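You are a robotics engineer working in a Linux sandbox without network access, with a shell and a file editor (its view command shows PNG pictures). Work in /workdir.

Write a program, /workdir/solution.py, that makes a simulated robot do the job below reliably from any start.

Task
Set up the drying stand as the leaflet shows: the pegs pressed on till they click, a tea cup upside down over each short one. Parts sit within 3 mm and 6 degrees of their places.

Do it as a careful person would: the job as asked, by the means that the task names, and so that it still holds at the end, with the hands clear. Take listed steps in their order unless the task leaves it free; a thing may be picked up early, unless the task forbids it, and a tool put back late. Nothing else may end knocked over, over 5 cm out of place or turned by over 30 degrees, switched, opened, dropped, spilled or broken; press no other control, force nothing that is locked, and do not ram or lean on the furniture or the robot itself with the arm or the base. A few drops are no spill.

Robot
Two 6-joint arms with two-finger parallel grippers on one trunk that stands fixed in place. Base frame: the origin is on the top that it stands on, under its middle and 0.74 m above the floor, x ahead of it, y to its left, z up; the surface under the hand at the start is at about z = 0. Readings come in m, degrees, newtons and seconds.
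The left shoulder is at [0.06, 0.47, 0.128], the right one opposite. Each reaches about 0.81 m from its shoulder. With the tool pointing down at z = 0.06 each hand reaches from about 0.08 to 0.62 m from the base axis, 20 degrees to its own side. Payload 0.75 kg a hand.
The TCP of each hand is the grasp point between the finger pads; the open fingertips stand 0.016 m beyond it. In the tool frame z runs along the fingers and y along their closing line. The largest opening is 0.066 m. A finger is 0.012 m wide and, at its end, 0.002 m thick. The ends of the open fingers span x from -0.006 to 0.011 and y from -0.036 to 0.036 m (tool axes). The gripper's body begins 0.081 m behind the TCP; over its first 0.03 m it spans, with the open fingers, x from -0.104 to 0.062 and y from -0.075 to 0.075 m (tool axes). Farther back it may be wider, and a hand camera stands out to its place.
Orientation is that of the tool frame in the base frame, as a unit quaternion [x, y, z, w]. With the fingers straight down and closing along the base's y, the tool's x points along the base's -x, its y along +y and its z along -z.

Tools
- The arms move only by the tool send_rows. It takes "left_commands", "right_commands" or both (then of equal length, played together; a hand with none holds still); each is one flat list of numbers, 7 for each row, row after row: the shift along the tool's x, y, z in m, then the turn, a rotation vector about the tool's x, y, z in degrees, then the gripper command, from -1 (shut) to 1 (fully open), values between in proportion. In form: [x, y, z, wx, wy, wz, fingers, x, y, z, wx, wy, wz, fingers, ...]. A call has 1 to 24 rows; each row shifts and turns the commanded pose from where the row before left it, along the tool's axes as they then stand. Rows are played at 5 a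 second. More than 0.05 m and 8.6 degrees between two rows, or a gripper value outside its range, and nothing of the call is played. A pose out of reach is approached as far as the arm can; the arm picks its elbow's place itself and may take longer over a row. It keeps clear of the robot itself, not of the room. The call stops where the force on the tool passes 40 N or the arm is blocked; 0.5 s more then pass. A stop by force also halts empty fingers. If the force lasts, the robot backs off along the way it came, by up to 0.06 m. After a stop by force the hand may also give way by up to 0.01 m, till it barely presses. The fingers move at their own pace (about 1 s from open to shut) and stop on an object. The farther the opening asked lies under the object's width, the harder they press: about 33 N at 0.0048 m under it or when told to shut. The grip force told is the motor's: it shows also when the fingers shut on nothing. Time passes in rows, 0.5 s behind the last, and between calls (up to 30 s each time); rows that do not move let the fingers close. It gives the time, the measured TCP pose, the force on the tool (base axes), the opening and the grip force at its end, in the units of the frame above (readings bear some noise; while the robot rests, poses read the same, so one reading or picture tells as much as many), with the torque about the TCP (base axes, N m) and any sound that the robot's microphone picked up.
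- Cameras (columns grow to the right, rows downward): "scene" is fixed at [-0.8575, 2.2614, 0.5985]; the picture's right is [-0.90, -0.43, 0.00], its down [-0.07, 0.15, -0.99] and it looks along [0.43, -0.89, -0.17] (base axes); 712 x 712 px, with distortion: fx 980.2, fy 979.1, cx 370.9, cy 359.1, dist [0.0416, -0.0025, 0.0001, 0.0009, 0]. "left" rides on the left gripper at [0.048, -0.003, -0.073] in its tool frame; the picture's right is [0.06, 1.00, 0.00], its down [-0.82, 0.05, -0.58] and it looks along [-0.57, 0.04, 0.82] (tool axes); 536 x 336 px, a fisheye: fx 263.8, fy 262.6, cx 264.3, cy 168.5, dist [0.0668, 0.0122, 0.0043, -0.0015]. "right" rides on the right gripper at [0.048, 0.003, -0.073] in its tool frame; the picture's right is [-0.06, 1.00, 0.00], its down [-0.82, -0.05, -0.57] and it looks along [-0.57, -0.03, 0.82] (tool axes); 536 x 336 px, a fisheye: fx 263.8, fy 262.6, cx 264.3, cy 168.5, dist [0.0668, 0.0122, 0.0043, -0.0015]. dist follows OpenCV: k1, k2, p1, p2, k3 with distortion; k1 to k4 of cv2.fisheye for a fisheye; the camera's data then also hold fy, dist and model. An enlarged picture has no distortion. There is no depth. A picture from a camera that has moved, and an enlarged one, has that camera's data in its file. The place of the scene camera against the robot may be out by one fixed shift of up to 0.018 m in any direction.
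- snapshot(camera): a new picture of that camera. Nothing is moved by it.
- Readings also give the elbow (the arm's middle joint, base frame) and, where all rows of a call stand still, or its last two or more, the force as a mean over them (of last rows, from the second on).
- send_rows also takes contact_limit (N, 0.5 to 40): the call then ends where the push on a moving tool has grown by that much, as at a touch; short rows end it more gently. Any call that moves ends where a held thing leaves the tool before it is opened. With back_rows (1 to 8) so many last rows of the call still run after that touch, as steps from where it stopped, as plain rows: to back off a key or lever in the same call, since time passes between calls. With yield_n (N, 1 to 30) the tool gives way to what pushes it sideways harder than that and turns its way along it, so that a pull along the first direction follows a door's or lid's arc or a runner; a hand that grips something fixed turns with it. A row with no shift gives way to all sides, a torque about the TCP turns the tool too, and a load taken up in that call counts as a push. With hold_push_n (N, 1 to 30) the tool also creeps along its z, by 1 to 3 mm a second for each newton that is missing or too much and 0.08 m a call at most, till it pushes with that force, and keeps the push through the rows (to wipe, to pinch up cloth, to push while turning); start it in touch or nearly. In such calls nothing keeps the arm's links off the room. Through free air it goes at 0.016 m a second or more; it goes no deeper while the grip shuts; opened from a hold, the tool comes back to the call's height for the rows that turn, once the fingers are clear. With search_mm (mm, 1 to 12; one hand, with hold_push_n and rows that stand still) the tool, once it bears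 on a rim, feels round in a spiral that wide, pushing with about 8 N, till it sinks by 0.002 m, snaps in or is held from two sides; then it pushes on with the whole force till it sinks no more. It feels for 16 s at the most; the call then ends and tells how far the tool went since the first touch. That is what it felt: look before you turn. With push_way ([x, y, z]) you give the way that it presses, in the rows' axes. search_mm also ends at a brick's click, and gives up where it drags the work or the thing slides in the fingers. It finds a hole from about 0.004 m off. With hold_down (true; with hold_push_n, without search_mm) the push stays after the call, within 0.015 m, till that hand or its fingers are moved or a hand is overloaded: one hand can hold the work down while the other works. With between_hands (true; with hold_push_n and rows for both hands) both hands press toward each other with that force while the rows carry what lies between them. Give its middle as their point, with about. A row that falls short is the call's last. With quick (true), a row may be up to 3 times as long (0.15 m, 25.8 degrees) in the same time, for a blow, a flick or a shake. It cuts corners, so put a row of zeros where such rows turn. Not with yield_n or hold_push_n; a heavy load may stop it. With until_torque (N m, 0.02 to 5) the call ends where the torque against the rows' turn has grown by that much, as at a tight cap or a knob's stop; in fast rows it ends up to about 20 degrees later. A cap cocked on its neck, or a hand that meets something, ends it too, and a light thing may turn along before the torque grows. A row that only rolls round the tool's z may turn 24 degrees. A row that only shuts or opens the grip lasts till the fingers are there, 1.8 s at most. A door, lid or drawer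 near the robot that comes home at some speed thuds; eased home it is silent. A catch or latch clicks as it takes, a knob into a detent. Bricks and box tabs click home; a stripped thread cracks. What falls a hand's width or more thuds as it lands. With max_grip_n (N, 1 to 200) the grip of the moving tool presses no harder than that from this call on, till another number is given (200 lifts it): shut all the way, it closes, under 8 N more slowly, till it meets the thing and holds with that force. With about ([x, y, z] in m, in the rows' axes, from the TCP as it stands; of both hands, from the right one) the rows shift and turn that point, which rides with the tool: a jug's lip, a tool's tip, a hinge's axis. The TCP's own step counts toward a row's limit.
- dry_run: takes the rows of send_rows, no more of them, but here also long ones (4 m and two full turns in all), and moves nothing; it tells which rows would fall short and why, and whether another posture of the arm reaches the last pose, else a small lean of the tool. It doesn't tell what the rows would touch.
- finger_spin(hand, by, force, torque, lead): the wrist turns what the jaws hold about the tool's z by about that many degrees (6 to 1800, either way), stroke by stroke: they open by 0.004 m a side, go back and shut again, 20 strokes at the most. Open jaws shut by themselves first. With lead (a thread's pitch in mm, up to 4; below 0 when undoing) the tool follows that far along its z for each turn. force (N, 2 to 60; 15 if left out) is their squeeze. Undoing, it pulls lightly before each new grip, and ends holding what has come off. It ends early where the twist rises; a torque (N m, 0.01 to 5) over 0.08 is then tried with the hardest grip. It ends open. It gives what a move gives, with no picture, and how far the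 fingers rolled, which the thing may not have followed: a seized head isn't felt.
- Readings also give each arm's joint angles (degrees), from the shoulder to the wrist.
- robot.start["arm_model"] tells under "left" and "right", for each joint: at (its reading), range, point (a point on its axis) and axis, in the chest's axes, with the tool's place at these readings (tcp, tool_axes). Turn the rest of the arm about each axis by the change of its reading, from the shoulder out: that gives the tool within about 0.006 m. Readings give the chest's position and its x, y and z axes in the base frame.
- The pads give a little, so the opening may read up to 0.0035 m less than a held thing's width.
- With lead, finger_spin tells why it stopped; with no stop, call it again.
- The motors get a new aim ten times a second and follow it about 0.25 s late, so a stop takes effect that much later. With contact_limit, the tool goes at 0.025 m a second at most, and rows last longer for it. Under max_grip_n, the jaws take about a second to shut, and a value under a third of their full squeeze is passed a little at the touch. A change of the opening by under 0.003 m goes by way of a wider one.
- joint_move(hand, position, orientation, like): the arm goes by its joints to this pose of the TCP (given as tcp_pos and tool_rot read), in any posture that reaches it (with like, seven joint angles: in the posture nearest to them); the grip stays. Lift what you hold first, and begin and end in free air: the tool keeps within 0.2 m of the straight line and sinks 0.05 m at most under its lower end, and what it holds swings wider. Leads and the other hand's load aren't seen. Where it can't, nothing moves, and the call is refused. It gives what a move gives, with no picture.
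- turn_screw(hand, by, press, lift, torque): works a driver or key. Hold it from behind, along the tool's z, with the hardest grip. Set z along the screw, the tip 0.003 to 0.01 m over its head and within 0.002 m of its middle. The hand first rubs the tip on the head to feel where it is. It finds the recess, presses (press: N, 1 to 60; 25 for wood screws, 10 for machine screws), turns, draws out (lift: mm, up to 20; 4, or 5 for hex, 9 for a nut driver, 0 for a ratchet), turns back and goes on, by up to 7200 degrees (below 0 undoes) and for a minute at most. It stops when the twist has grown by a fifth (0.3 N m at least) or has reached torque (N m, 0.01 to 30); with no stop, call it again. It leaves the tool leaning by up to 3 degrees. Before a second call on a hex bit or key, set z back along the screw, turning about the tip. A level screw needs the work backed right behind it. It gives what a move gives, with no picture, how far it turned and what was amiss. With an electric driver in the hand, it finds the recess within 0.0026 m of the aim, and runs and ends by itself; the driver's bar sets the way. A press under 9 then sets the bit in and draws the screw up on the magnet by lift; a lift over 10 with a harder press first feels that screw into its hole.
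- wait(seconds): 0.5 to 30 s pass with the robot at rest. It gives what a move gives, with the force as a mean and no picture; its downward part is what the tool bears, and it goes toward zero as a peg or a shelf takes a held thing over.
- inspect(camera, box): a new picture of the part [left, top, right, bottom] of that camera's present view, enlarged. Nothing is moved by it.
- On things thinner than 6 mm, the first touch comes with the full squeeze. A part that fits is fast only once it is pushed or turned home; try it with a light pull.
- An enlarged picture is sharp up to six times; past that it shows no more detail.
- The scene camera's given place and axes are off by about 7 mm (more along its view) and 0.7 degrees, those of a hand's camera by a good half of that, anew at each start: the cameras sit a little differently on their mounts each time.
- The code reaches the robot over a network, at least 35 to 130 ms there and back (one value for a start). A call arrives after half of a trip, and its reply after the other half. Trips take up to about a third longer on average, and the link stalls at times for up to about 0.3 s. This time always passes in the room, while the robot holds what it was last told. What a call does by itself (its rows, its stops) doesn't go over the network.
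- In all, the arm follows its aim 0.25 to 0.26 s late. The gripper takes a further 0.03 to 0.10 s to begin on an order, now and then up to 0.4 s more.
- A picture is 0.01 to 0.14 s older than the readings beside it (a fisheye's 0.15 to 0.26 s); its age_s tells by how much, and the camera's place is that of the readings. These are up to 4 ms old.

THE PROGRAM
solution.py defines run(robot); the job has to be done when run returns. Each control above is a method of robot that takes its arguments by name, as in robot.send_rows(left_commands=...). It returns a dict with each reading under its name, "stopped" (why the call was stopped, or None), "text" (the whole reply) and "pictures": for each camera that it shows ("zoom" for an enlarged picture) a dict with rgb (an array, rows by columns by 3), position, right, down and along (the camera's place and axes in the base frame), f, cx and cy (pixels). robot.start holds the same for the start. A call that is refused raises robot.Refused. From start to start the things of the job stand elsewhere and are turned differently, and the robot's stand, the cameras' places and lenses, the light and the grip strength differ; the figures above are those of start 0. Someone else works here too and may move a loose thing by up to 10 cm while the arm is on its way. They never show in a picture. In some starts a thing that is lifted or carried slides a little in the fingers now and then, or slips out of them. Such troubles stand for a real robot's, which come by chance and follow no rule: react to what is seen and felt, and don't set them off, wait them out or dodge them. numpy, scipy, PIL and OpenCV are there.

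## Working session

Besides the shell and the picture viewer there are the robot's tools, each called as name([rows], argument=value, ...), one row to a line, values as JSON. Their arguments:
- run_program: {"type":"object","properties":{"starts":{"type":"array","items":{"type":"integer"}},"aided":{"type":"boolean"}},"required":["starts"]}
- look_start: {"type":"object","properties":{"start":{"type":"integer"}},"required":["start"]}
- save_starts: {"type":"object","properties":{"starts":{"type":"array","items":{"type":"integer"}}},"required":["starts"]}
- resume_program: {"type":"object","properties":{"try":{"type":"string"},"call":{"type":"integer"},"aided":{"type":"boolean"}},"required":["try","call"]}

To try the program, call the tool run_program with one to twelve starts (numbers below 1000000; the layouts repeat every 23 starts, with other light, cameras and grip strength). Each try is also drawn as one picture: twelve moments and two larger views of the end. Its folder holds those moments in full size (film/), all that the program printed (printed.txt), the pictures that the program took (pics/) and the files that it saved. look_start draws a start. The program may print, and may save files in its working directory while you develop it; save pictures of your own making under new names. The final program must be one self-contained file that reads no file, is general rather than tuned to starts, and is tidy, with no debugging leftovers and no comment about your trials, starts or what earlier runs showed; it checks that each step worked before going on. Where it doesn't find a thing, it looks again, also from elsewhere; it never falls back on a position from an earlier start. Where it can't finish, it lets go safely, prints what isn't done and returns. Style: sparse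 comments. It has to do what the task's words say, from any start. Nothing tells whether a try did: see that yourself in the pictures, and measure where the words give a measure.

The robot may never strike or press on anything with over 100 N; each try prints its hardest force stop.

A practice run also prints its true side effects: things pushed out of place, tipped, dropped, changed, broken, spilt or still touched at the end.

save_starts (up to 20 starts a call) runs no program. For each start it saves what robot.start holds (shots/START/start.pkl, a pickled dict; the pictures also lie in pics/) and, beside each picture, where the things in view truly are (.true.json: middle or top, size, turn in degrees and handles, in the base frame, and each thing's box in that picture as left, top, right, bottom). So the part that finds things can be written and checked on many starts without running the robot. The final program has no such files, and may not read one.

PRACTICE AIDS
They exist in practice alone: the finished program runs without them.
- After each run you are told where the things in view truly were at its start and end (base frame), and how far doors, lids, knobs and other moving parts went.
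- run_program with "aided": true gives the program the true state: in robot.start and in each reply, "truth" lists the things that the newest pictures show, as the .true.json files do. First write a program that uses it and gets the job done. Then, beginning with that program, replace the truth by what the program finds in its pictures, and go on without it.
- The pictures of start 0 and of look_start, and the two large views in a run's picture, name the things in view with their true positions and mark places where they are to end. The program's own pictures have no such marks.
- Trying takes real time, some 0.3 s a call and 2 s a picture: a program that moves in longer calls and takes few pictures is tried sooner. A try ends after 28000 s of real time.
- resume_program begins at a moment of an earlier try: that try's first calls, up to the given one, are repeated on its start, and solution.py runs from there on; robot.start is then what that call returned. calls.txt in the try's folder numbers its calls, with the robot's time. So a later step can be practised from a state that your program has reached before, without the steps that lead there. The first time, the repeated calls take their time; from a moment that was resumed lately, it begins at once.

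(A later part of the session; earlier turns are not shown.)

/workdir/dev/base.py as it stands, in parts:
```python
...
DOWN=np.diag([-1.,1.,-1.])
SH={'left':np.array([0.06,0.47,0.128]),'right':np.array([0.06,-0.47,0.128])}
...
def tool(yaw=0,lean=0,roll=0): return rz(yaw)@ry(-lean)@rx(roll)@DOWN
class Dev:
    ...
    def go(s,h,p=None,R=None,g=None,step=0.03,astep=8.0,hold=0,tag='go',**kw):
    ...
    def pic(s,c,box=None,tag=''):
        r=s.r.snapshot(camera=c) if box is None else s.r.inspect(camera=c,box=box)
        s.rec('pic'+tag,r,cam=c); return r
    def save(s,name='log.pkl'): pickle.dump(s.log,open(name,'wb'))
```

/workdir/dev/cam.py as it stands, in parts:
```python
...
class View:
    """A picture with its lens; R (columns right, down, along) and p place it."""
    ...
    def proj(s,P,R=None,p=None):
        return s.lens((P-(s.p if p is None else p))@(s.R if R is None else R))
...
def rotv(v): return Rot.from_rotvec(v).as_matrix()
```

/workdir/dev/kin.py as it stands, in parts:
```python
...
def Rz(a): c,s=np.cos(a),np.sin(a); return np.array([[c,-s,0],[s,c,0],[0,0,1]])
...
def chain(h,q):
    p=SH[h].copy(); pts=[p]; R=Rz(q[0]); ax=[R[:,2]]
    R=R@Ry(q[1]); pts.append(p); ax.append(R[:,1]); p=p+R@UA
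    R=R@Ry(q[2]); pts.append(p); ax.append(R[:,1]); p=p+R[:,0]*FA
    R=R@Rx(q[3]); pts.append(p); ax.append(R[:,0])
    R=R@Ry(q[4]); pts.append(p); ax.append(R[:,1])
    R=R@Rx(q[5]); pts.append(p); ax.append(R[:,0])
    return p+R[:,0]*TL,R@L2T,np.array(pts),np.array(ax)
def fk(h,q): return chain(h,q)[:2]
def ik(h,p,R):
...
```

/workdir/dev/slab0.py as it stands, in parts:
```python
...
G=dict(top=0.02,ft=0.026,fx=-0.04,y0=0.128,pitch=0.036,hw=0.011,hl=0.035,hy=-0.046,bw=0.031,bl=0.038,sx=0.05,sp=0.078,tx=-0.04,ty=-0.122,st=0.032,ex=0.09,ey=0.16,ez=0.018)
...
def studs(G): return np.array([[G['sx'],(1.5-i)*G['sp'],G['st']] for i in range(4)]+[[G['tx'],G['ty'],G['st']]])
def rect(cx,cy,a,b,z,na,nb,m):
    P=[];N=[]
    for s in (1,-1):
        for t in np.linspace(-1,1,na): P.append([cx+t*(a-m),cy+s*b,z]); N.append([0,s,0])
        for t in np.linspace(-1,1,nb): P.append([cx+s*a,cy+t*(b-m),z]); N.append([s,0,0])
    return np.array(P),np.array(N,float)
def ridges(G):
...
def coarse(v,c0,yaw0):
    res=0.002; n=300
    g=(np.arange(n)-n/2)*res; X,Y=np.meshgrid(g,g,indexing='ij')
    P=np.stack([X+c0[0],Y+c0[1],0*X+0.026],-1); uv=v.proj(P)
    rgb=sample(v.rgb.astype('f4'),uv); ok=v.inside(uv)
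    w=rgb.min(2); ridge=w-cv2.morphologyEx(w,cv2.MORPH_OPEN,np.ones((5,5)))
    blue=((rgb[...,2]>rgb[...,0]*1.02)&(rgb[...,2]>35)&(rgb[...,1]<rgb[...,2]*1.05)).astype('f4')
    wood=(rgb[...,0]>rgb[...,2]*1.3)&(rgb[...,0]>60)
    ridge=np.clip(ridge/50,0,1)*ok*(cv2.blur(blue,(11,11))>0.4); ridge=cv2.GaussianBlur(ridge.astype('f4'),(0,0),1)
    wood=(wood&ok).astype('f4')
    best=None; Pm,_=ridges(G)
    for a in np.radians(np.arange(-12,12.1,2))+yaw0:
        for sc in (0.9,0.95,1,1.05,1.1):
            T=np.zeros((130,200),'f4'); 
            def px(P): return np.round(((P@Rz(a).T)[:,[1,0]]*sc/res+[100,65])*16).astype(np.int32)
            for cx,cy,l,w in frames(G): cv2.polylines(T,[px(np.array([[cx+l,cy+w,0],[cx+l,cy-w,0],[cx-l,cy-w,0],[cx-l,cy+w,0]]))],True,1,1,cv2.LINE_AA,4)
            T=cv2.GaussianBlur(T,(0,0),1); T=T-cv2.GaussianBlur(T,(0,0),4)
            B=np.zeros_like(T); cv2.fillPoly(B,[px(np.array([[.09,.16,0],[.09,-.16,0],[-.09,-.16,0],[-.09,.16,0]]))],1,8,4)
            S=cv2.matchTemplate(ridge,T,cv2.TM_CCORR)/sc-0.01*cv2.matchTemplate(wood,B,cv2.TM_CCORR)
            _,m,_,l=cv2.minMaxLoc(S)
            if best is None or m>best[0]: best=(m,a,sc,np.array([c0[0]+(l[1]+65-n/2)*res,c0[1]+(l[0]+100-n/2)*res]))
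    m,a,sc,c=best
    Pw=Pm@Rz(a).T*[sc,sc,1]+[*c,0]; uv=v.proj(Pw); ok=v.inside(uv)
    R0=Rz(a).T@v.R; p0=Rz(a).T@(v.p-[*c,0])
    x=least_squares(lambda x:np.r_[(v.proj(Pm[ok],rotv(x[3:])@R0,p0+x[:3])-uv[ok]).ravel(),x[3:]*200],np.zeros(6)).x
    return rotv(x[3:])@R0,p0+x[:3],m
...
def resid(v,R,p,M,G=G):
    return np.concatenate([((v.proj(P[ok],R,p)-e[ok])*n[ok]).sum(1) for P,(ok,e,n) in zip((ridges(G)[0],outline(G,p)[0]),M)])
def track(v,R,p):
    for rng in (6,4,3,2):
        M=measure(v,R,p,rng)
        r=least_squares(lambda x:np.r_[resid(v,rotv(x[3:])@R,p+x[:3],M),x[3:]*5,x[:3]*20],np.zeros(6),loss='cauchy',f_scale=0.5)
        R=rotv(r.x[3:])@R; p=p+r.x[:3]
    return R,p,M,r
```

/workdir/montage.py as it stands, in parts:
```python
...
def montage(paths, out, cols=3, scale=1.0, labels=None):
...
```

View /workdir/tmp/a.png

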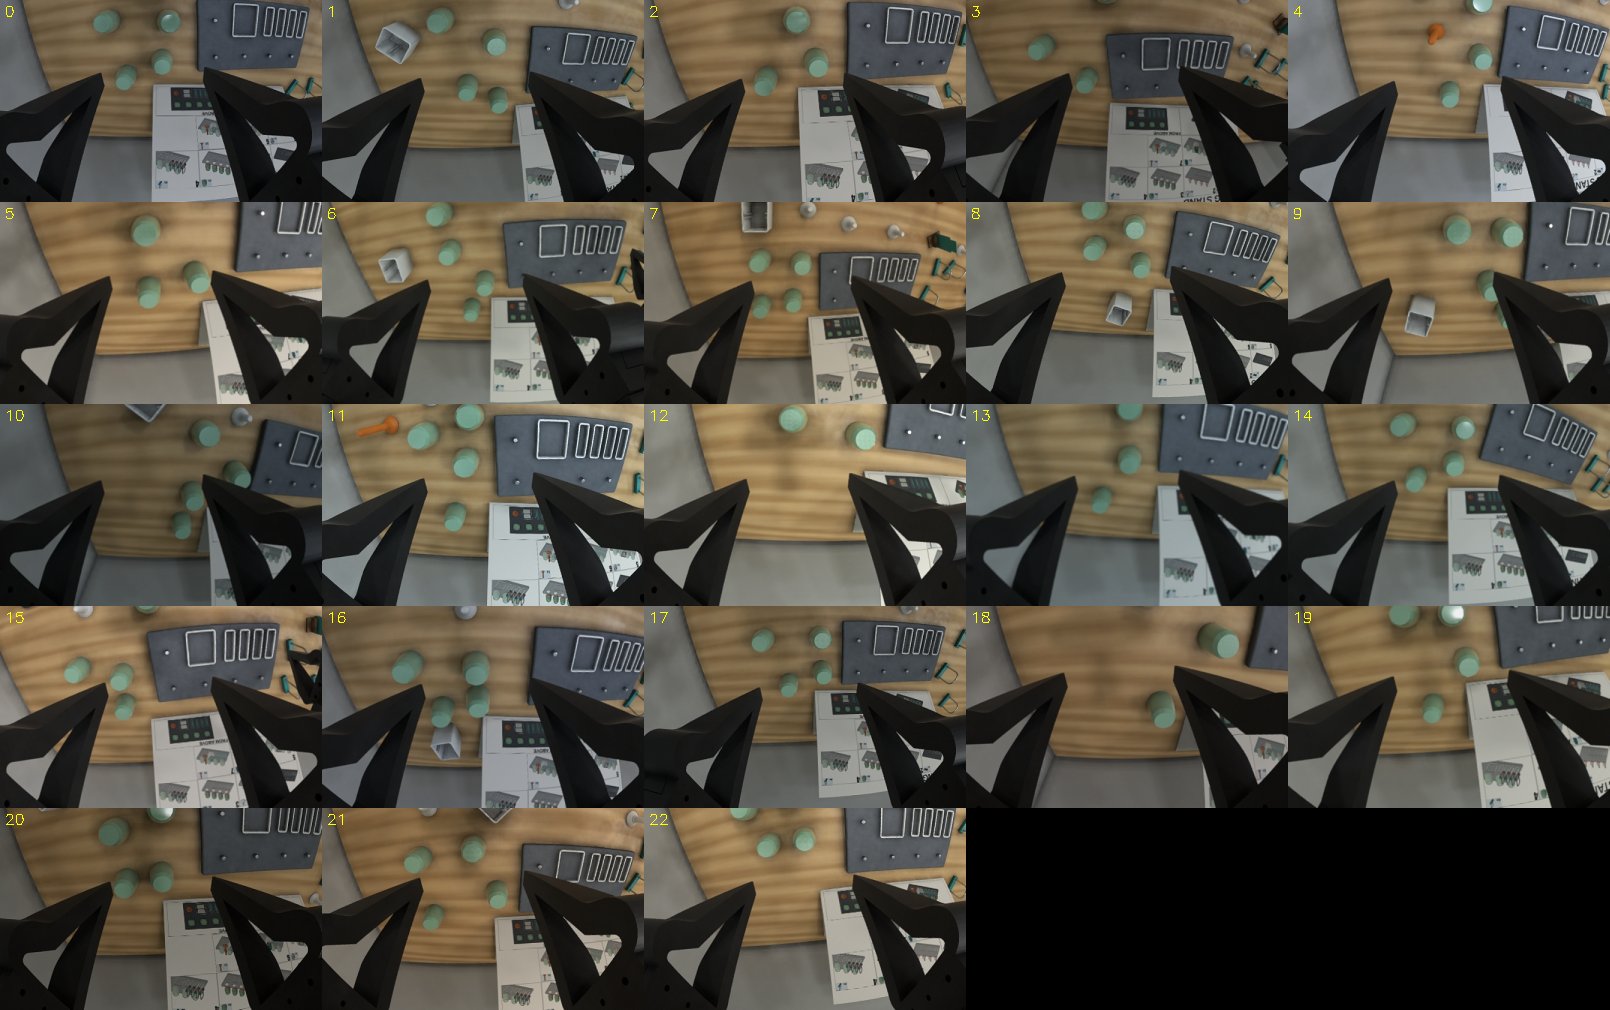

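```bash
cd /workdir; cat >> dev/cam.py <<'E'
WOOD=np.array([130.,110,80])
def wood_gain(rgb):
    f=rgb.reshape(-1,3).astype('f4'); m=(f[:,0]>f[:,2]*1.3)&(f[:,0]>55)&(f[:,1]<f[:,0])&(f[:,1]>f[:,2]*1.1)&(f[:,0]<f[:,1]*1.5)
    g=np.median(f[m,1]); return WOOD/(np.median(f[m]/f[m,1:2],0)*g)
def balanced(d,gain): return {**d,'rgb':np.clip(d['rgb']*gain+.5,0,255).astype(np.uint8)}
E
python3 - <<'E'
s=open('/workdir/dev/slab0.py').read()
s=s.replace('''    P=[];N=[]
    for s in (1,-1):
        for t in np.linspace(-1,1,na): P.append([cx+t*(a-m),cy+s*b,z]); N.append([0,s,0])
        for t in np.linspace(-1,1,nb): P.append([cx+s*a,cy+t*(b-m),z]); N.append([s,0,0])
    return np.array(P),np.array(N,float)''','''    key=(na,nb)
    if key not in _C:
        T=[];N=[]
        for s in (1,-1):
            for t in np.linspace(-1,1,na): T.append([t,0,0]); N.append([0,s,0])
            for t in np.linspace(-1,1,nb): T.append([0,t,0]); N.append([s,0,0])
        _C[key]=np.array(T,float),np.array(N,float)
    T,N=_C[key]
    return np.array([cx,cy,z])+T*[a-m,b-m,0]+N*[a,b,0],N''').replace('def rect(','_C={}\ndef rect(').replace("np.arange(-12,12.1,2)","np.arange(-9,9.1,3)").replace("(0.9,0.95,1,1.05,1.1)","(0.94,1,1.06)")
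open('/workdir/dev/slab0.py','w').write(s)
E
cat > t1.py <<'E'
for f in ('base','kin','cam','slab0'): exec(open(f'/workdir/dev/{f}.py').read())
import sys
for st,c0,yaw in ((7,[0.4,-0.179],2),):
    L=pickle.load(open(f'runs/006_start{st}/log.pkl','rb')); out=[]; gain={}
    for i,e in enumerate(L):
        if not e['tag'].startswith('piccal'): continue
        c=e['cam']; gain.setdefault(c,wood_gain(e['pics'][c]['rgb']))
        v=View(balanced(e['pics'][c],gain[c])); R,p,m=coarse(v,c0,np.radians(yaw)); R,p,M,r=track(v,R,p)
        res=resid(v,R,p,M)
        out.append(dict(i=i,R=R,p=p,M=M,n=[int(x[0].sum()) for x in M],rms=np.median(np.abs(res)),m=m))
    print([(o['n'],round(float(o['rms']),2)) for o in out[::6]])
    pickle.dump(out,open(f'tmp/track{st}.pkl','wb'))
E
time python3 t1.py
cat > t2.py <<'E'
for f in ('base','kin','cam','slab0'): exec(open(f'/workdir/dev/{f}.py').read())
np.set_printoptions(precision=2,suppress=True,linewidth=170)
# geometry refinement by alternating Schur steps
D=[]
for st in (1,7):
    L=pickle.load(open(f'runs/006_start{st}/log.pkl','rb')); T=pickle.load(open(f'tmp/track{st}.pkl','rb'))
    for t in T:
        e=L[t['i']]; v=View(e['pics'][e['cam']]); v.rgb=v.gray=None
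        if t['n'][0]>70 and t['n'][1]>10 and t['rms']<0.3: D.append(dict(t,v=v,st=st,h=e['cam'],tag=e['tag'],state=e['state'],cmd=e['cmd'][e['cam']]))
    del L
print(len(D))
keys=['fx','y0','pitch','hw','hl','hy','bw','bl','ft']
for it in range(4):
    A=np.zeros((len(keys),)*2); b=np.zeros(len(keys)); tot=[]
    for d in D:
        f=lambda x,g:resid(d['v'],rotv(x[3:])@d['R'],d['p']+x[:3],d['M'],g)
        for k in range(2):
            r=f(np.zeros(6),G); w=1/np.sqrt(1+(r/0.4)**2)
            J=np.array([(f(np.eye(6)[j]*1e-6,G)-r)/1e-6 for j in range(6)]).T*w[:,None]
            x=-np.linalg.lstsq(J,r*w,rcond=None)[0]; d['R']=rotv(x[3:])@d['R']; d['p']=d['p']+x[:3]
        r=f(np.zeros(6),G); tot.append(np.median(abs(r)))
        K=np.array([(f(np.zeros(6),{**G,k:G[k]+1e-6})-r)/1e-6 for k in keys]).T*w[:,None]
        K=K-J@np.linalg.lstsq(J,K,rcond=None)[0]; A+=K.T@K; b+=K.T@(r*w)
    x=-np.linalg.solve(A,b)
    for k,dx in zip(keys,x): G[k]+=dx
    print(np.mean(tot),{k:round(G[k]*1e3,2) for k in keys})
pickle.dump([{k:v for k,v in d.items() if k not in('v','M')}|dict(Rr=d['v'].R,pr=d['v'].p) for d in D],open('tmp/poses.pkl','wb'))
E
time python3 t2.py
```

```text
[([97, 32], 0.13), ([96, 70], 0.15), ([82, 55], 0.16), ([114, 22], 0.07), ([120, 19], 0.12), ([114, 39], 0.09), ([105, 42], 0.22), ([115, 65], 0.13), ([117, 41], 0.13), ([104, 22], 0.08), ([122, 45], 0.11), ([59, 36], 0.34), ([84, 39], 0.09), ([117, 41], 0.13), ([99, 38], 0.14), ([117, 18], 0.1), ([122, 52], 0.13), ([113, 38], 0.17), ([97, 59], 0.26), ([122, 28], 0.15), ([122, 34], 0.11), ([118, 28], 0.13), ([107, 68], 0.21), ([116, 17], 0.16)]
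279
0.12115894130838571 {'fx': np.float64(-41.58), 'y0': np.float64(128.35), 'pitch': np.float64(36.03), 'hw': np.float64(10.98), 'hl': np.float64(35.01), 'hy': np.float64(-45.78), 'bw': np.float64(30.94), 'bl': np.float64(37.99), 'ft': np.float64(28.42)}
0.08554953681710052 {'fx': np.float64(-41.85), 'y0': np.float64(128.48), 'pitch': np.float64(36.06), 'hw': np.float64(10.99), 'hl': np.float64(35.04), 'hy': np.float64(-45.76), 'bw': np.float64(30.95), 'bl': np.float64(38.01), 'ft': np.float64(28.73)}
0.08030392049302763 {'fx': np.float64(-41.91), 'y0': np.float64(128.53), 'pitch': np.float64(36.06), 'hw': np.float64(10.99), 'hl': np.float64(35.03), 'hy': np.float64(-45.71), 'bw': np.float64(30.95), 'bl': np.float64(38.0), 'ft': np.float64(28.87)}
0.07931400322313191 {'fx': np.float64(-41.94), 'y0': np.float64(128.54), 'pitch': np.float64(36.05), 'hw': np.float64(10.99), 'hl': np.float64(35.03), 'hy': np.float64(-45.68), 'bw': np.float64(30.95), 'bl': np.float64(37.99), 'ft': np.float64(28.94)}
real	1m16.831s
user	1m14.487s
sys	0m0.478s

real	0m13.713s
user	0m13.391s
sys	0m0.472s
```

```bash
cd /workdir; cat > t3.py <<'E'
for f in ('base','kin','cam','slab0'): exec(open(f'/workdir/dev/{f}.py').read())
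np.set_printoptions(precision=2,suppress=True,linewidth=170)
D=pickle.load(open('tmp/poses.pkl','rb'))
# nominal mount
MO={}
for h in SH:
    Rs=[];ps=[]
    for d in D:
        if d['h']!=h: continue
        p=np.array(d['state'][h+'_tcp_pos']);R=Rot.from_quat(d['state'][h+'_tool_rot']).as_matrix()
        Rs.append(R.T@d['Rr']); ps.append(R.T@(d['pr']-p))
    MO[h]=(Rot.from_matrix(Rs).mean().as_matrix(),np.mean(ps,0)); print(h,np.round(Rot.from_matrix(MO[h][0]).as_rotvec(degrees=True),3).tolist(),np.round(MO[h][1],5).tolist(),np.std(ps,0)*1e3)
def grav(h,q):
    p,R,pts,ax=chain(h,q)
    coms=[((pts[1]+pts[2])/2+0*p,0.8,1),(pts[2]*0.5+pts[4]*0.5,0.75,2),(p+R@[-0.015,0,-0.12],0.8,5)]
    t=np.zeros(6)
    for c,m,k in coms:
        for j in range(k+1): t[j]+=ax[j]@np.cross(c-pts[j],[0,0,-9.81*m])
    return t
for st,c0,yaw in ((1,[0.387,-0.123],1),(7,[0.4,-0.179],2)):
  for h in SH:
    E=[d for d in D if d['st']==st and d['h']==h]
    for d in E:
        R=d['Rr']@MO[h][0].T; d['q']=ik(h,d['pr']-R@MO[h][1],R); d['g']=grav(h,d['q']); d['qc']=ik(h,*d['cmd'])
    def true_q(d,x):
        S=Rz(np.radians(yaw)+x[6]); Rc=S@d['R']; pc=S@d['p']+[*c0,0]+x[7:10]
        R=Rc@(rotv(x[3:6])@MO[h][0]).T; return ik(h,pc-R@(MO[h][1]+x[:3]),R)
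    def f(x):
        Q=np.array([true_q(d,x)-d['q'] for d in E]); g=np.array([d['g'] for d in E])
        Q=Q-x[10:16]-g*x[16:22]
        return np.r_[np.degrees(Q).ravel()*np.tile([1,2,2,.5,1,.5],len(E)),x[:3]/0.004*.3,x[3:6]/0.007*.3,x[6:10]/[0.005,0.0005,0.0005,0.002]*.3,x[16:22]]
    r=least_squares(f,np.zeros(22),loss='soft_l1',f_scale=0.3); x=r.x
    print(st,h,len(E),'mount',x[:3]*1e3,np.degrees(x[3:6]),'slab',np.degrees(x[6]).round(2),x[7:10]*1e3,'\n off',np.degrees(x[10:16]),'comp',np.degrees(x[16:22]))
    Q=np.degrees(np.array([true_q(d,x)-d['q'] for d in E])); g=np.array([d['g'] for d in E]); C=np.degrees(np.array([d['qc']-d['q'] for d in E]))
    print(' res',(Q-np.degrees(x[10:16]+g*x[16:22])).std(0))
    pickle.dump((Q,g,C,np.array([d['q'] for d in E])),open(f'tmp/q{st}{h}.pkl','wb'))
E
time python3 t3.py; python3 -c "import matplotlib; print(matplotlib.__version__)"
cat > plot.py <<'E'
import cv2, numpy as np
def scatter(x,y,title='',w=300,h=220,col=None,line=False):
    im=np.full((h,w,3),255,np.uint8); x=np.asarray(x,float); y=np.asarray(y,float)
    x0,x1,y0,y1=x.min(),x.max()+1e-9,y.min(),y.max()+1e-9
    px=lambda a,b:(int(40+(a-x0)/(x1-x0)*(w-50)),int(h-20-(b-y0)/(y1-y0)*(h-40)))
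    if x0<0<x1: cv2.line(im,px(0,y0),px(0,y1),(200,200,200))
    if y0<0<y1: cv2.line(im,px(x0,0),px(x1,0),(200,200,200))
    for i,(a,b) in enumerate(zip(x,y)):
        cv2.circle(im,px(a,b),2,(200,0,0) if col is None else [(200,0,0),(0,0,200),(0,150,0),(0,150,200)][int(col[i])],-1)
        if line and i: cv2.line(im,px(x[i-1],y[i-1]),px(a,b),(180,180,180))
    for t,p in ((title,(60,12)),(f'{y1:.2f}',(0,24)),(f'{y0:.2f}',(0,h-20)),(f'{x0:.2f}',(30,h-5)),(f'{x1:.2f}',(w-45,h-5))): cv2.putText(im,t,p,0,0.38,(0,0,0),1)
    return im
def grid(rows,out): cv2.imwrite(out,np.vstack([np.hstack(r) for r in rows]))
E
python3 - <<'E'
import sys; sys.path.insert(0,'/workdir')
from plot import *; import pickle
rows=[]
for k in ('1right','7left'):
    Q,g,C,q=pickle.load(open(f'/workdir/tmp/q{k}.pkl','rb'))
    rows.append([scatter(g[:,j] if j else q[:,0],Q[:,j],f'{k} j{j} link-motor vs grav') for j in range(6)])
    rows.append([scatter(C[:,j],Q[:,j],f'j{j} link-motor vs cmd-motor') for j in range(6)])
    rows.append([scatter(g[:,j] if j else q[:,0],C[:,j],f'j{j} cmd-motor vs grav') for j in range(6)])
grid(rows,'/workdir/tmp/a.png')
E
```

```text
left [-28.039, -26.5, 83.698] [0.04769, -0.00333, -0.07374] [0.26 0.24 0.23]
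right [-26.84, -28.573, 90.281] [0.04785, 0.00287, -0.07302] [0.18 0.2  0.19]Traceback (most recent call last):
  File "/workdir/t3.py", line 32, in <module>
    r=least_squares(f,np.zeros(22),loss='soft_l1',f_scale=0.3); x=r.x
    return func(*args, **kwargs)
    result = trf(vector_fun.fun, vector_fun.jac, x0, f0, J0, lb, ub, ftol, xtol,
                 gtol, max_nfev, x_scale, loss_function, tr_solver,
                 tr_options.copy(), verbose, callback=callback_wrapped)
    return trf_no_bounds(
        fun, jac, x0, f0, J0, ftol, xtol, gtol, max_nfev, x_scale,
        loss_function, tr_solver, tr_options, verbose, callback=callback)
    f_new = fun(x_new)
    self._update_fun()
    ~~~~~~~~~~~~~~~~^^
    self.f = self.fun_wrapped(xp_copy(self.x))
             ~~~~~~~~~~~~~~~~^^^^^^^^^^^^^^^^^
    return np.atleast_1d(self.fun(x))
                         ~~~~~~~~^^^
    return self.f(x, *self.args, **self.kwargs)
           ~~~~~~^^^^^^^^^^^^^^^^^^^^^^^^^^^^^^
  File "/workdir/t3.py", line 29, in f
    Q=np.array([true_q(d,x)-d['q'] for d in E]); g=np.array([d['g'] for d in E])
                ~~~~~~~~~~~^~~~~~~
TypeError: unsupported operand type(s) for -: 'NoneType' and 'float'

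real	0m1.067s
user	0m1.259s
sys	0m0.092s
Traceback (most recent call last):
  File "<string>", line 1, in <module>
    import matplotlib; print(matplotlib.__version__)
    ^^^^^^^^^^^^^^^^^
ModuleNotFoundError: No module named 'matplotlib'
Traceback (most recent call last):
  File "<stdin>", line 5, in <module>
FileNotFoundError: [Errno 2] No such file or directory: '/workdir/tmp/q1right.pkl'
```

View /workdir/tmp/a.png

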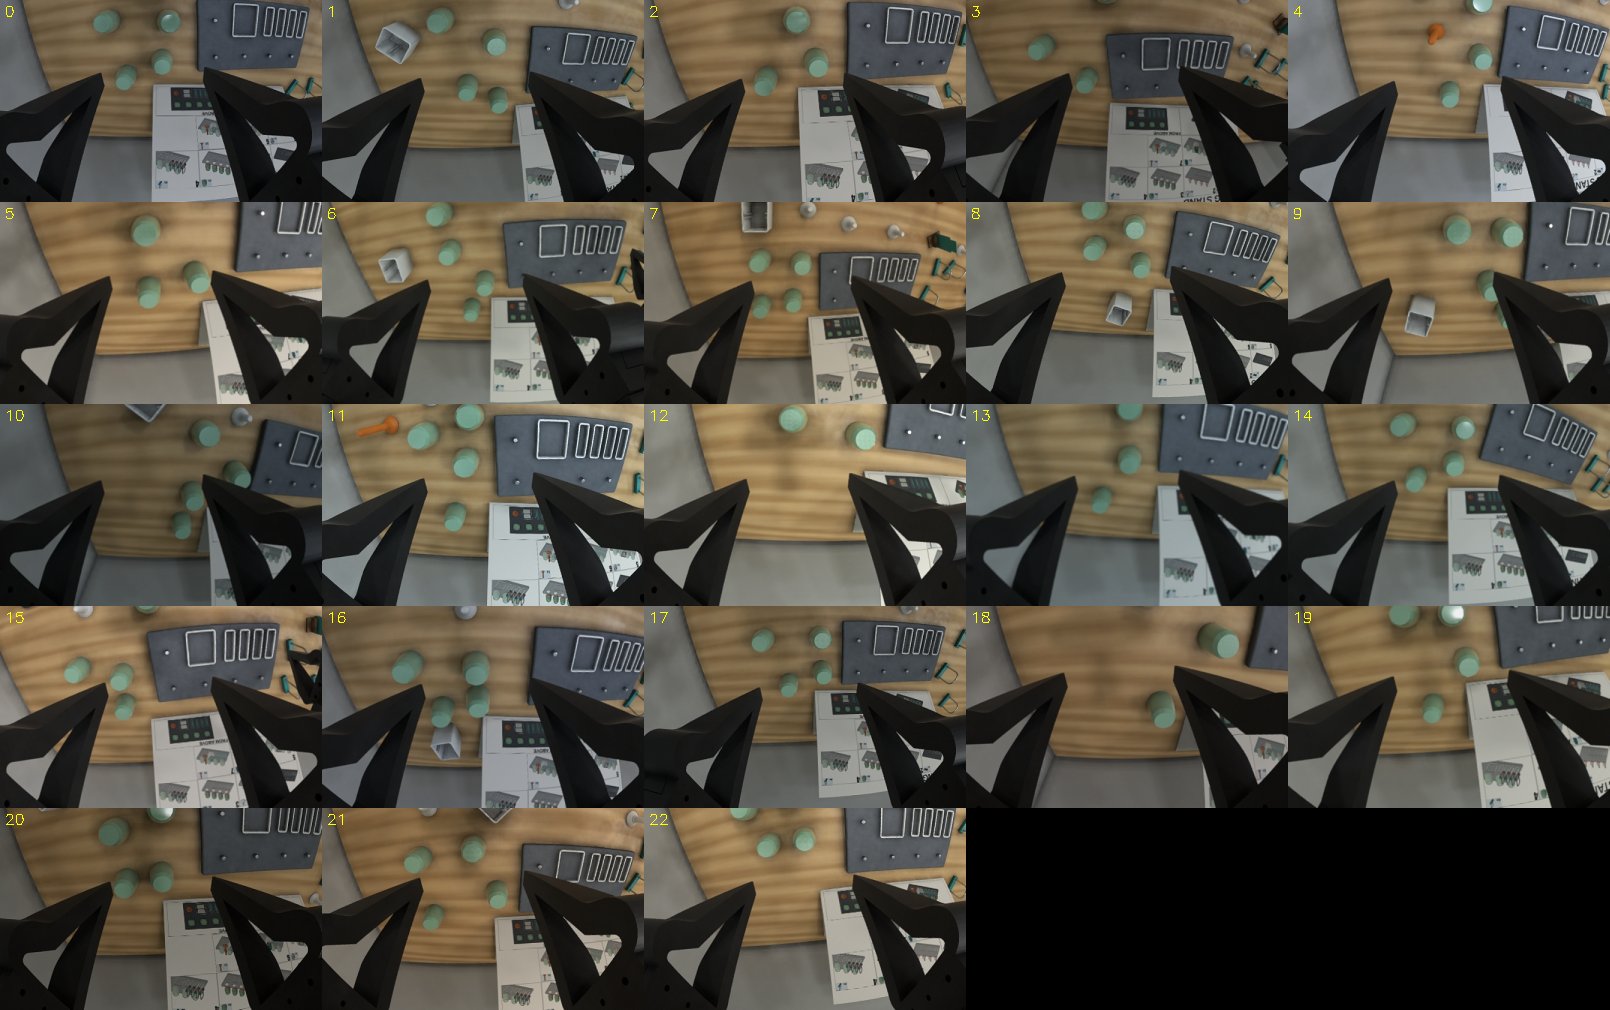

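```bash
cd /workdir; python3 - <<'E'
s=open('t3.py').read()
i=s.index('    def true_q')
s=s[:i]+'''    def dev(d,x):
        S=Rz(np.radians(yaw)+x[6]); Rc=S@d['R']; pc=S@d['p']+[*c0,0]+x[7:10]
        R=Rc@(rotv(x[3:6])@MO[h][0]).T; p=pc-R@(MO[h][1]+x[:3])
        pm,Rm,pts,ax=chain(h,d['q']+x[10:16]+d['g']*x[16:22])
        J=np.vstack([np.cross(ax,pm-pts).T,ax.T])
        return np.r_[p-pm,Rot.from_matrix(R@Rm.T).as_rotvec()],J
    def f(x):
        Q=np.array([dev(d,x)[0] for d in E])*[500,500,500,200,200,200]
        return np.r_[Q.ravel(),x[:3]/0.004,x[3:6]/0.007,x[6:10]/[0.005,0.0005,0.0005,0.002],x[16:22]/0.1]
    r=least_squares(f,np.zeros(22),loss='soft_l1',x_scale='jac',max_nfev=12); x=r.x
    print(st,h,len(E),'mount',x[:3]*1e3,np.degrees(x[3:6]),'slab',np.degrees(x[6]).round(2),x[7:10]*1e3,'\\n off',np.degrees(x[10:16]),'comp',np.degrees(x[16:22]))
    V=[dev(d,x) for d in E]; g=np.array([d['g'] for d in E]); C=np.degrees(np.array([d['qc']-d['q'] for d in E]))
    res=np.array([v[0] for v in V]); Q=np.degrees(np.array([np.linalg.solve(J,v) for v,J in V]))
    print(' res',res[:,:3].std(0)*1e3,np.degrees(res[:,3:].std(0)),Q.std(0))
    pickle.dump((Q+np.degrees(x[10:16]+g*x[16:22]),g,C,np.array([d['q'] for d in E])),open(f'tmp/q{st}{h}.pkl','wb'))
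'''
open('t3.py','w').write(s)
E
time python3 t3.py && python3 - <<'E'
import sys; sys.path.insert(0,'/workdir')
from plot import *; import pickle
rows=[]
for k in ('1right','7left'):
    Q,g,C,q=pickle.load(open(f'/workdir/tmp/q{k}.pkl','rb'))
    rows.append([scatter(g[:,j] if j else q[:,0],Q[:,j],f'{k} j{j} link-motor vs grav') for j in range(6)])
    rows.append([scatter(C[:,j],Q[:,j],f'j{j} link-motor vs cmd-motor') for j in range(6)])
    rows.append([scatter(g[:,j] if j else q[:,0],C[:,j],f'j{j} cmd-motor vs grav') for j in range(6)])
grid(rows,'/workdir/tmp/c.png')
E
```

```text
left [-28.039, -26.5, 83.698] [0.04769, -0.00333, -0.07374] [0.26 0.24 0.23]
right [-26.84, -28.573, 90.281] [0.04785, 0.00287, -0.07302] [0.18 0.2  0.19]
1 left 72 mount [-1.84  3.18 -0.96] [ 0.29 -0.49  0.21] slab 0.59 [1.32 0.54 0.26] 
 off [ 1.23  0.13 -0.36 -1.4   2.37 -2.92] comp [ 0.   -0.02 -0.03 -0.03  0.07 -0.03]
 res [0.69 0.57 1.04] [0.12 0.18 0.1 ] [0.12 0.21 0.46 0.19 0.32 0.2 ]
1 right 70 mount [0.82 3.25 4.3 ] [-0.05 -0.31 -0.02] slab 0.13 [ 3.12  1.11 -0.01] 
 off [ 0.7  -0.48  0.54 -0.28 -1.98 -0.39] comp [ 0.    0.03 -0.12  0.83  0.25 -0.27]
 res [0.45 0.6  0.56] [0.11 0.12 0.09] [0.1  0.19 0.33 0.11 0.27 0.16]
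7 left 70 mount [-0.79  1.84 -2.02] [-0.07 -0.41 -0.13] slab -0.43 [-0.53 -0.33  0.28] 
 off [-1.22  0.4  -0.26  2.95 -0.48 -0.95] comp [-0.    0.   -0.07  0.03  0.54 -0.93]
 res [0.6  0.47 0.75] [0.08 0.14 0.07] [0.14 0.18 0.37 0.17 0.29 0.18]
7 right 67 mount [ 5.28  0.51 -2.88] [-0.16 -0.15 -0.4 ] slab -0.67 [-0.72  1.65 -0.74] 
 off [-1.7   0.64 -0.24  3.85  1.12 -2.13] comp [-0.   -0.03 -0.03 -0.7   0.1  -1.33]
 res [0.55 0.5  1.02] [0.16 0.14 0.08] [0.11 0.18 0.36 0.18 0.31 0.17]
real	0m51.817s
user	0m45.823s
sys	0m0.298s
```

View /workdir/tmp/c.png

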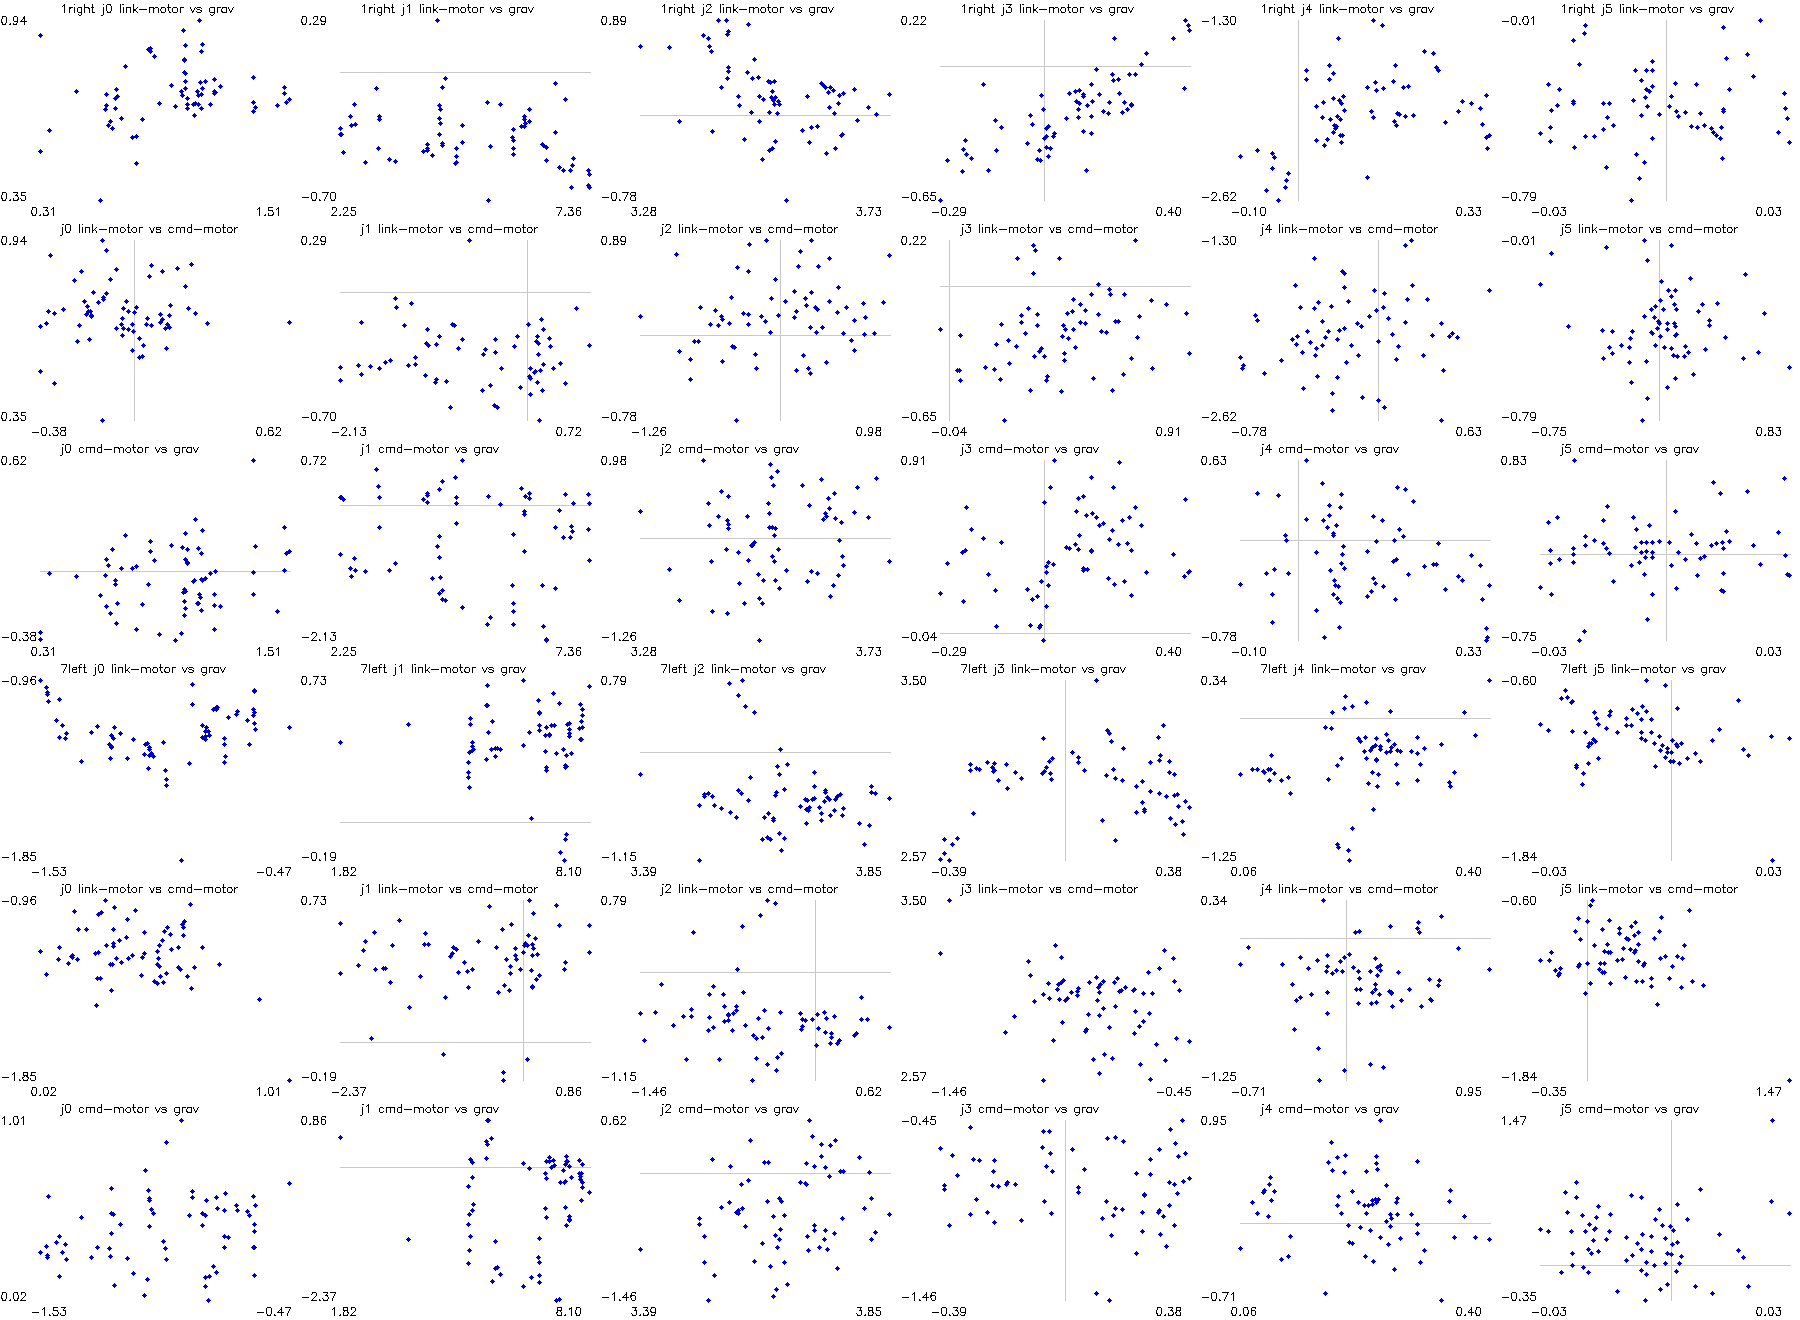

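```bash
cd /workdir; cat > dev/e3.py <<'E'
def run(robot):
    d=Dev(robot)
    park={'left':[0.3,0.42,0.26],'right':[0.3,-0.47,0.26]}
    d.go('left',park['left']); d.go('right',park['right'])
    h='right'
    for p,R in (([0.42,-0.07,0.16],tool(45,10)),([0.33,-0.3,0.16],tool(0,0))):
        d.go(h,p,R); q0=ik(h,*d.cmd[h]); amp=np.radians([0.1,0.2,0.2,0.15,0.15,0.15]); k=0
        for sg,n in ((1,12),(-1,16),(1,16),(-1,12)):
            for i in range(n):
                k+=sg; d.go(h,*fk(h,q0+amp*k),tag='stair')
            for i in range(2): d.go(h,tag='stair',hold=4)
    d.go(h,park[h],DOWN)
    T={t['name']+str(i):t for i,t in enumerate(robot.start['truth'])}
    def closeup(h,name,yaws,back,z,lean=0,size=110):
        t=T[name]; c=np.array(t['centre'])
        for yaw in yaws:
            R=tool(yaw,lean); p=np.array([c[0]-back*np.cos(np.radians(yaw)),c[1]-back*np.sin(np.radians(yaw)),z])
            if ik(h,p,R) is None: print('no',name,yaw); continue
            d.go(h,p,R,hold=3); r=d.pic(h,tag=name)
            v=View(r['pictures'][h]); u=v.proj(c)
            d.pic(h,[int(u[0]-size/2),int(max(0,u[1]-size/2)),int(u[0]+size/2),int(max(0,u[1]-size/2)+size)],tag=name)
    print(list(T))
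    closeup('right','spoon holder9',(-42,3,48),0.06,0.15,size=150)
    closeup('right','spoon holder9',(-42,48),-0.01,0.15,size=150)
    closeup('right','small tea cup1',(0,60),0.13,0.15)
    closeup('right','short peg12',(0,60),0.13,0.15,size=80)
    closeup('right','tall flask peg15',(90,),0.02,0.17,size=150)
    closeup('right','tall flask peg15',(170,),0.14,0.17,size=150)
    T['stud']={'centre':[0.346,-0.245,0.028]}
    closeup('right','stud',(0,70),0.12,0.15,size=80)
    closeup('right','stud',(0,),0.0,0.09,size=80)
    d.go('right',[0.33,-0.3,0.2]); d.go('right',park['right'],DOWN)
    closeup('left','teal divider10',(-54,-10,36,-144),0.1,0.15,size=150)
    closeup('left','saucer hoop4',(-70,-25,20),0.1,0.15,size=130)
    d.save()
E
cat dev/base.py dev/kin.py dev/cam.py dev/e3.py > solution.py; python3 - <<'E'
import pickle, numpy as np
np.set_printoptions(precision=2,suppress=True,linewidth=170)
for k in ('1right','7left','1left','7right'):
    Q,g,C,q=pickle.load(open(f'/workdir/tmp/q{k}.pkl','rb'))
    print(k,[C[i:i+12,[0,3,4,5]].mean(0) for i in range(0,72,12)])
E
```

```text
1right [array([0.01, 0.23, 0.1 , 0.06]), array([ 0.04,  0.36, -0.13,  0.11]), array([ 0.02,  0.51, -0.33,  0.13]), array([-0.12,  0.53, -0.25, -0.04]), array([-0.13,  0.51, -0.1 , -0.01]), array([-0.08,  0.43, -0.16, -0.08])]
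7left [array([ 0.35, -0.96,  0.09,  0.33]), array([ 0.38, -0.84,  0.  ,  0.2 ]), array([ 0.46, -0.75,  0.1 ,  0.17]), array([ 0.4 , -0.82,  0.09,  0.27]), array([ 0.45, -0.75,  0.05,  0.26]), array([ 0.37, -0.84,  0.38,  0.33])]
1left [array([ 0.4 , -1.07, -0.05,  0.47]), array([ 0.38, -0.83, -0.28,  0.18]), array([ 0.46, -0.86, -0.11,  0.24]), array([ 0.42, -0.96, -0.01,  0.36]), array([ 0.49, -0.83,  0.06,  0.4 ]), array([ 0.5 , -1.  ,  0.33,  0.44])]
7right [array([-0.02,  0.24, -0.11,  0.02]), array([-0.11,  0.42, -0.3 ,  0.07]), array([-0.06,  0.47, -0.27,  0.05]), array([-0.13,  0.55, -0.31,  0.02]), array([-0.18,  0.47, -0.14, -0.01]), array([-0.11,  0.56, -0.11, -0.07])]
```

run_program(starts=[1], aided=true)

```text
start 1: the program ran to its end; ended at 194 s after 200 calls; force stops 0; side effects: none; picture: runs/007_start1/film.png
truly, at the start (base frame, m): stone slab middle [0.387, -0.123, 0.016], turned -89.0 degrees; small tea cup middle [0.332, -0.367, 0.03], turned 104.0 degrees; saucer hoop middle [0.406, 0.25, 0.038], turned -92.0 degrees; small tea cup middle [0.277, -0.48, 0.03], turned 100.0 degrees; saucer hoop middle [0.331, 0.108, 0.038], turned -70.0 degrees; small tea cup middle [0.49, -0.359, 0.03], turned 73.0 degrees; saucer hoop middle [0.575, 0.157, 0.038], turned -110.0 degrees; small tea cup middle [0.446, -0.438, 0.03], turned 87.0 degrees; saucer hoop middle [0.43, 0.073, 0.038], turned -105.0 degrees; spoon holder middle [0.308, -0.579, 0.035], turned -42.0 degrees; teal divider middle [0.25, 0.166, 0.05], turned -54.0 degrees; short peg middle [0.178, 0.008, 0.024], turned -89.0 degrees; short peg middle [0.237, -0.203, 0.024], turned 98.0 degrees; short peg middle [0.12, -0.168, 0.024], turned 40.0 degrees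; short peg middle [0.222, 0.078, 0.024], turned 51.0 degrees; tall flask peg middle [0.081, -0.325, 0.055], turned -109.0 degrees
truly, at the end (base frame, m): stone slab middle [0.387, -0.123, 0.016], turned -89.0 degrees; small tea cup middle [0.332, -0.367, 0.03], turned 104.0 degrees; saucer hoop middle [0.406, 0.25, 0.038], turned -92.0 degrees; small tea cup middle [0.277, -0.48, 0.03], turned 100.0 degrees; saucer hoop middle [0.331, 0.108, 0.038], turned -70.0 degrees; small tea cup middle [0.49, -0.359, 0.03], turned 73.0 degrees; saucer hoop middle [0.575, 0.157, 0.038], turned -110.0 degrees; small tea cup middle [0.446, -0.438, 0.03], turned 87.0 degrees; saucer hoop middle [0.43, 0.073, 0.038], turned -105.0 degrees; spoon holder middle [0.308, -0.579, 0.035], turned -42.0 degrees; teal divider middle [0.25, 0.166, 0.05], turned -54.0 degrees; short peg middle [0.178, 0.008, 0.024], turned -89.0 degrees; short peg middle [0.237, -0.203, 0.024], turned 98.0 degrees; short peg middle [0.12, -0.168, 0.024], turned 40.0 degrees; short peg middle [0.222, 0.078, 0.024], turned 51.0 degrees; tall flask peg middle [0.081, -0.325, 0.055], turned -109.0 degrees
['stone slab0', 'small tea cup1', 'saucer hoop2', 'small tea cup3', 'saucer hoop4', 'small tea cup5', 'saucer hoop6', 'small tea cup7', 'saucer hoop8', 'spoon holder9', 'teal divider10', 'short peg11', 'short peg12', 'short peg13', 'short peg14', 'tall flask peg15']
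```

```bash
cd /workdir; python3 - <<'E'
for f in ('base','kin','cam'): exec(open(f'/workdir/dev/{f}.py').read())
from plot import *; from montage import montage
L=pickle.load(open('runs/007_start1/log.pkl','rb')); S=[e for e in L if e['tag']=='stair']; rows=[]
for part in (S[:64],S[64:]):
    qc=np.degrees([ik('right',*e['cmd']['right']) for e in part])
    q=np.degrees([ik('right',np.array(e['right_tcp_pos']),Rot.from_quat(e['right_tool_rot']).as_matrix()) for e in part])
    ja=np.array([e['right_joint angles'] for e in part])[:,[0,1,3,4,5,6]]-[0,0,90,0,0,0]
    print(np.round((ja-q).std(0),3), np.round(qc[0],1))
    m=qc.mean(0); rows.append([scatter(qc[:,j]-m[j],ja[:,j]-m[j],f'j{j} motor vs cmd',h=300,line=True) for j in range(6)])
grid(rows,'tmp/c.png')
Z=[e for e in L if 'zoom' in e['pics']]
montage([e['pics']['zoom']['rgb'][...,::-1] for e in Z[:12]],'tmp/a.png',4,0.85,[f"{i} {e['tag']}" for i,e in enumerate(Z)])
montage([e['pics']['zoom']['rgb'][...,::-1] for e in Z[12:]],'tmp/b.png',4,0.85,[f"{i+12} {e['tag']}" for i,e in enumerate(Z[12:])])
E
```

```text
[0.034 0.058 0.099 0.057 0.093 0.053] [ 48.3  30.7 -30.4  -0.4  80.2   3.4]
[0.038 0.042 0.046 0.055 0.056 0.071] [32.3 -5.8 20.2  0.2 76.1 32.3]
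```

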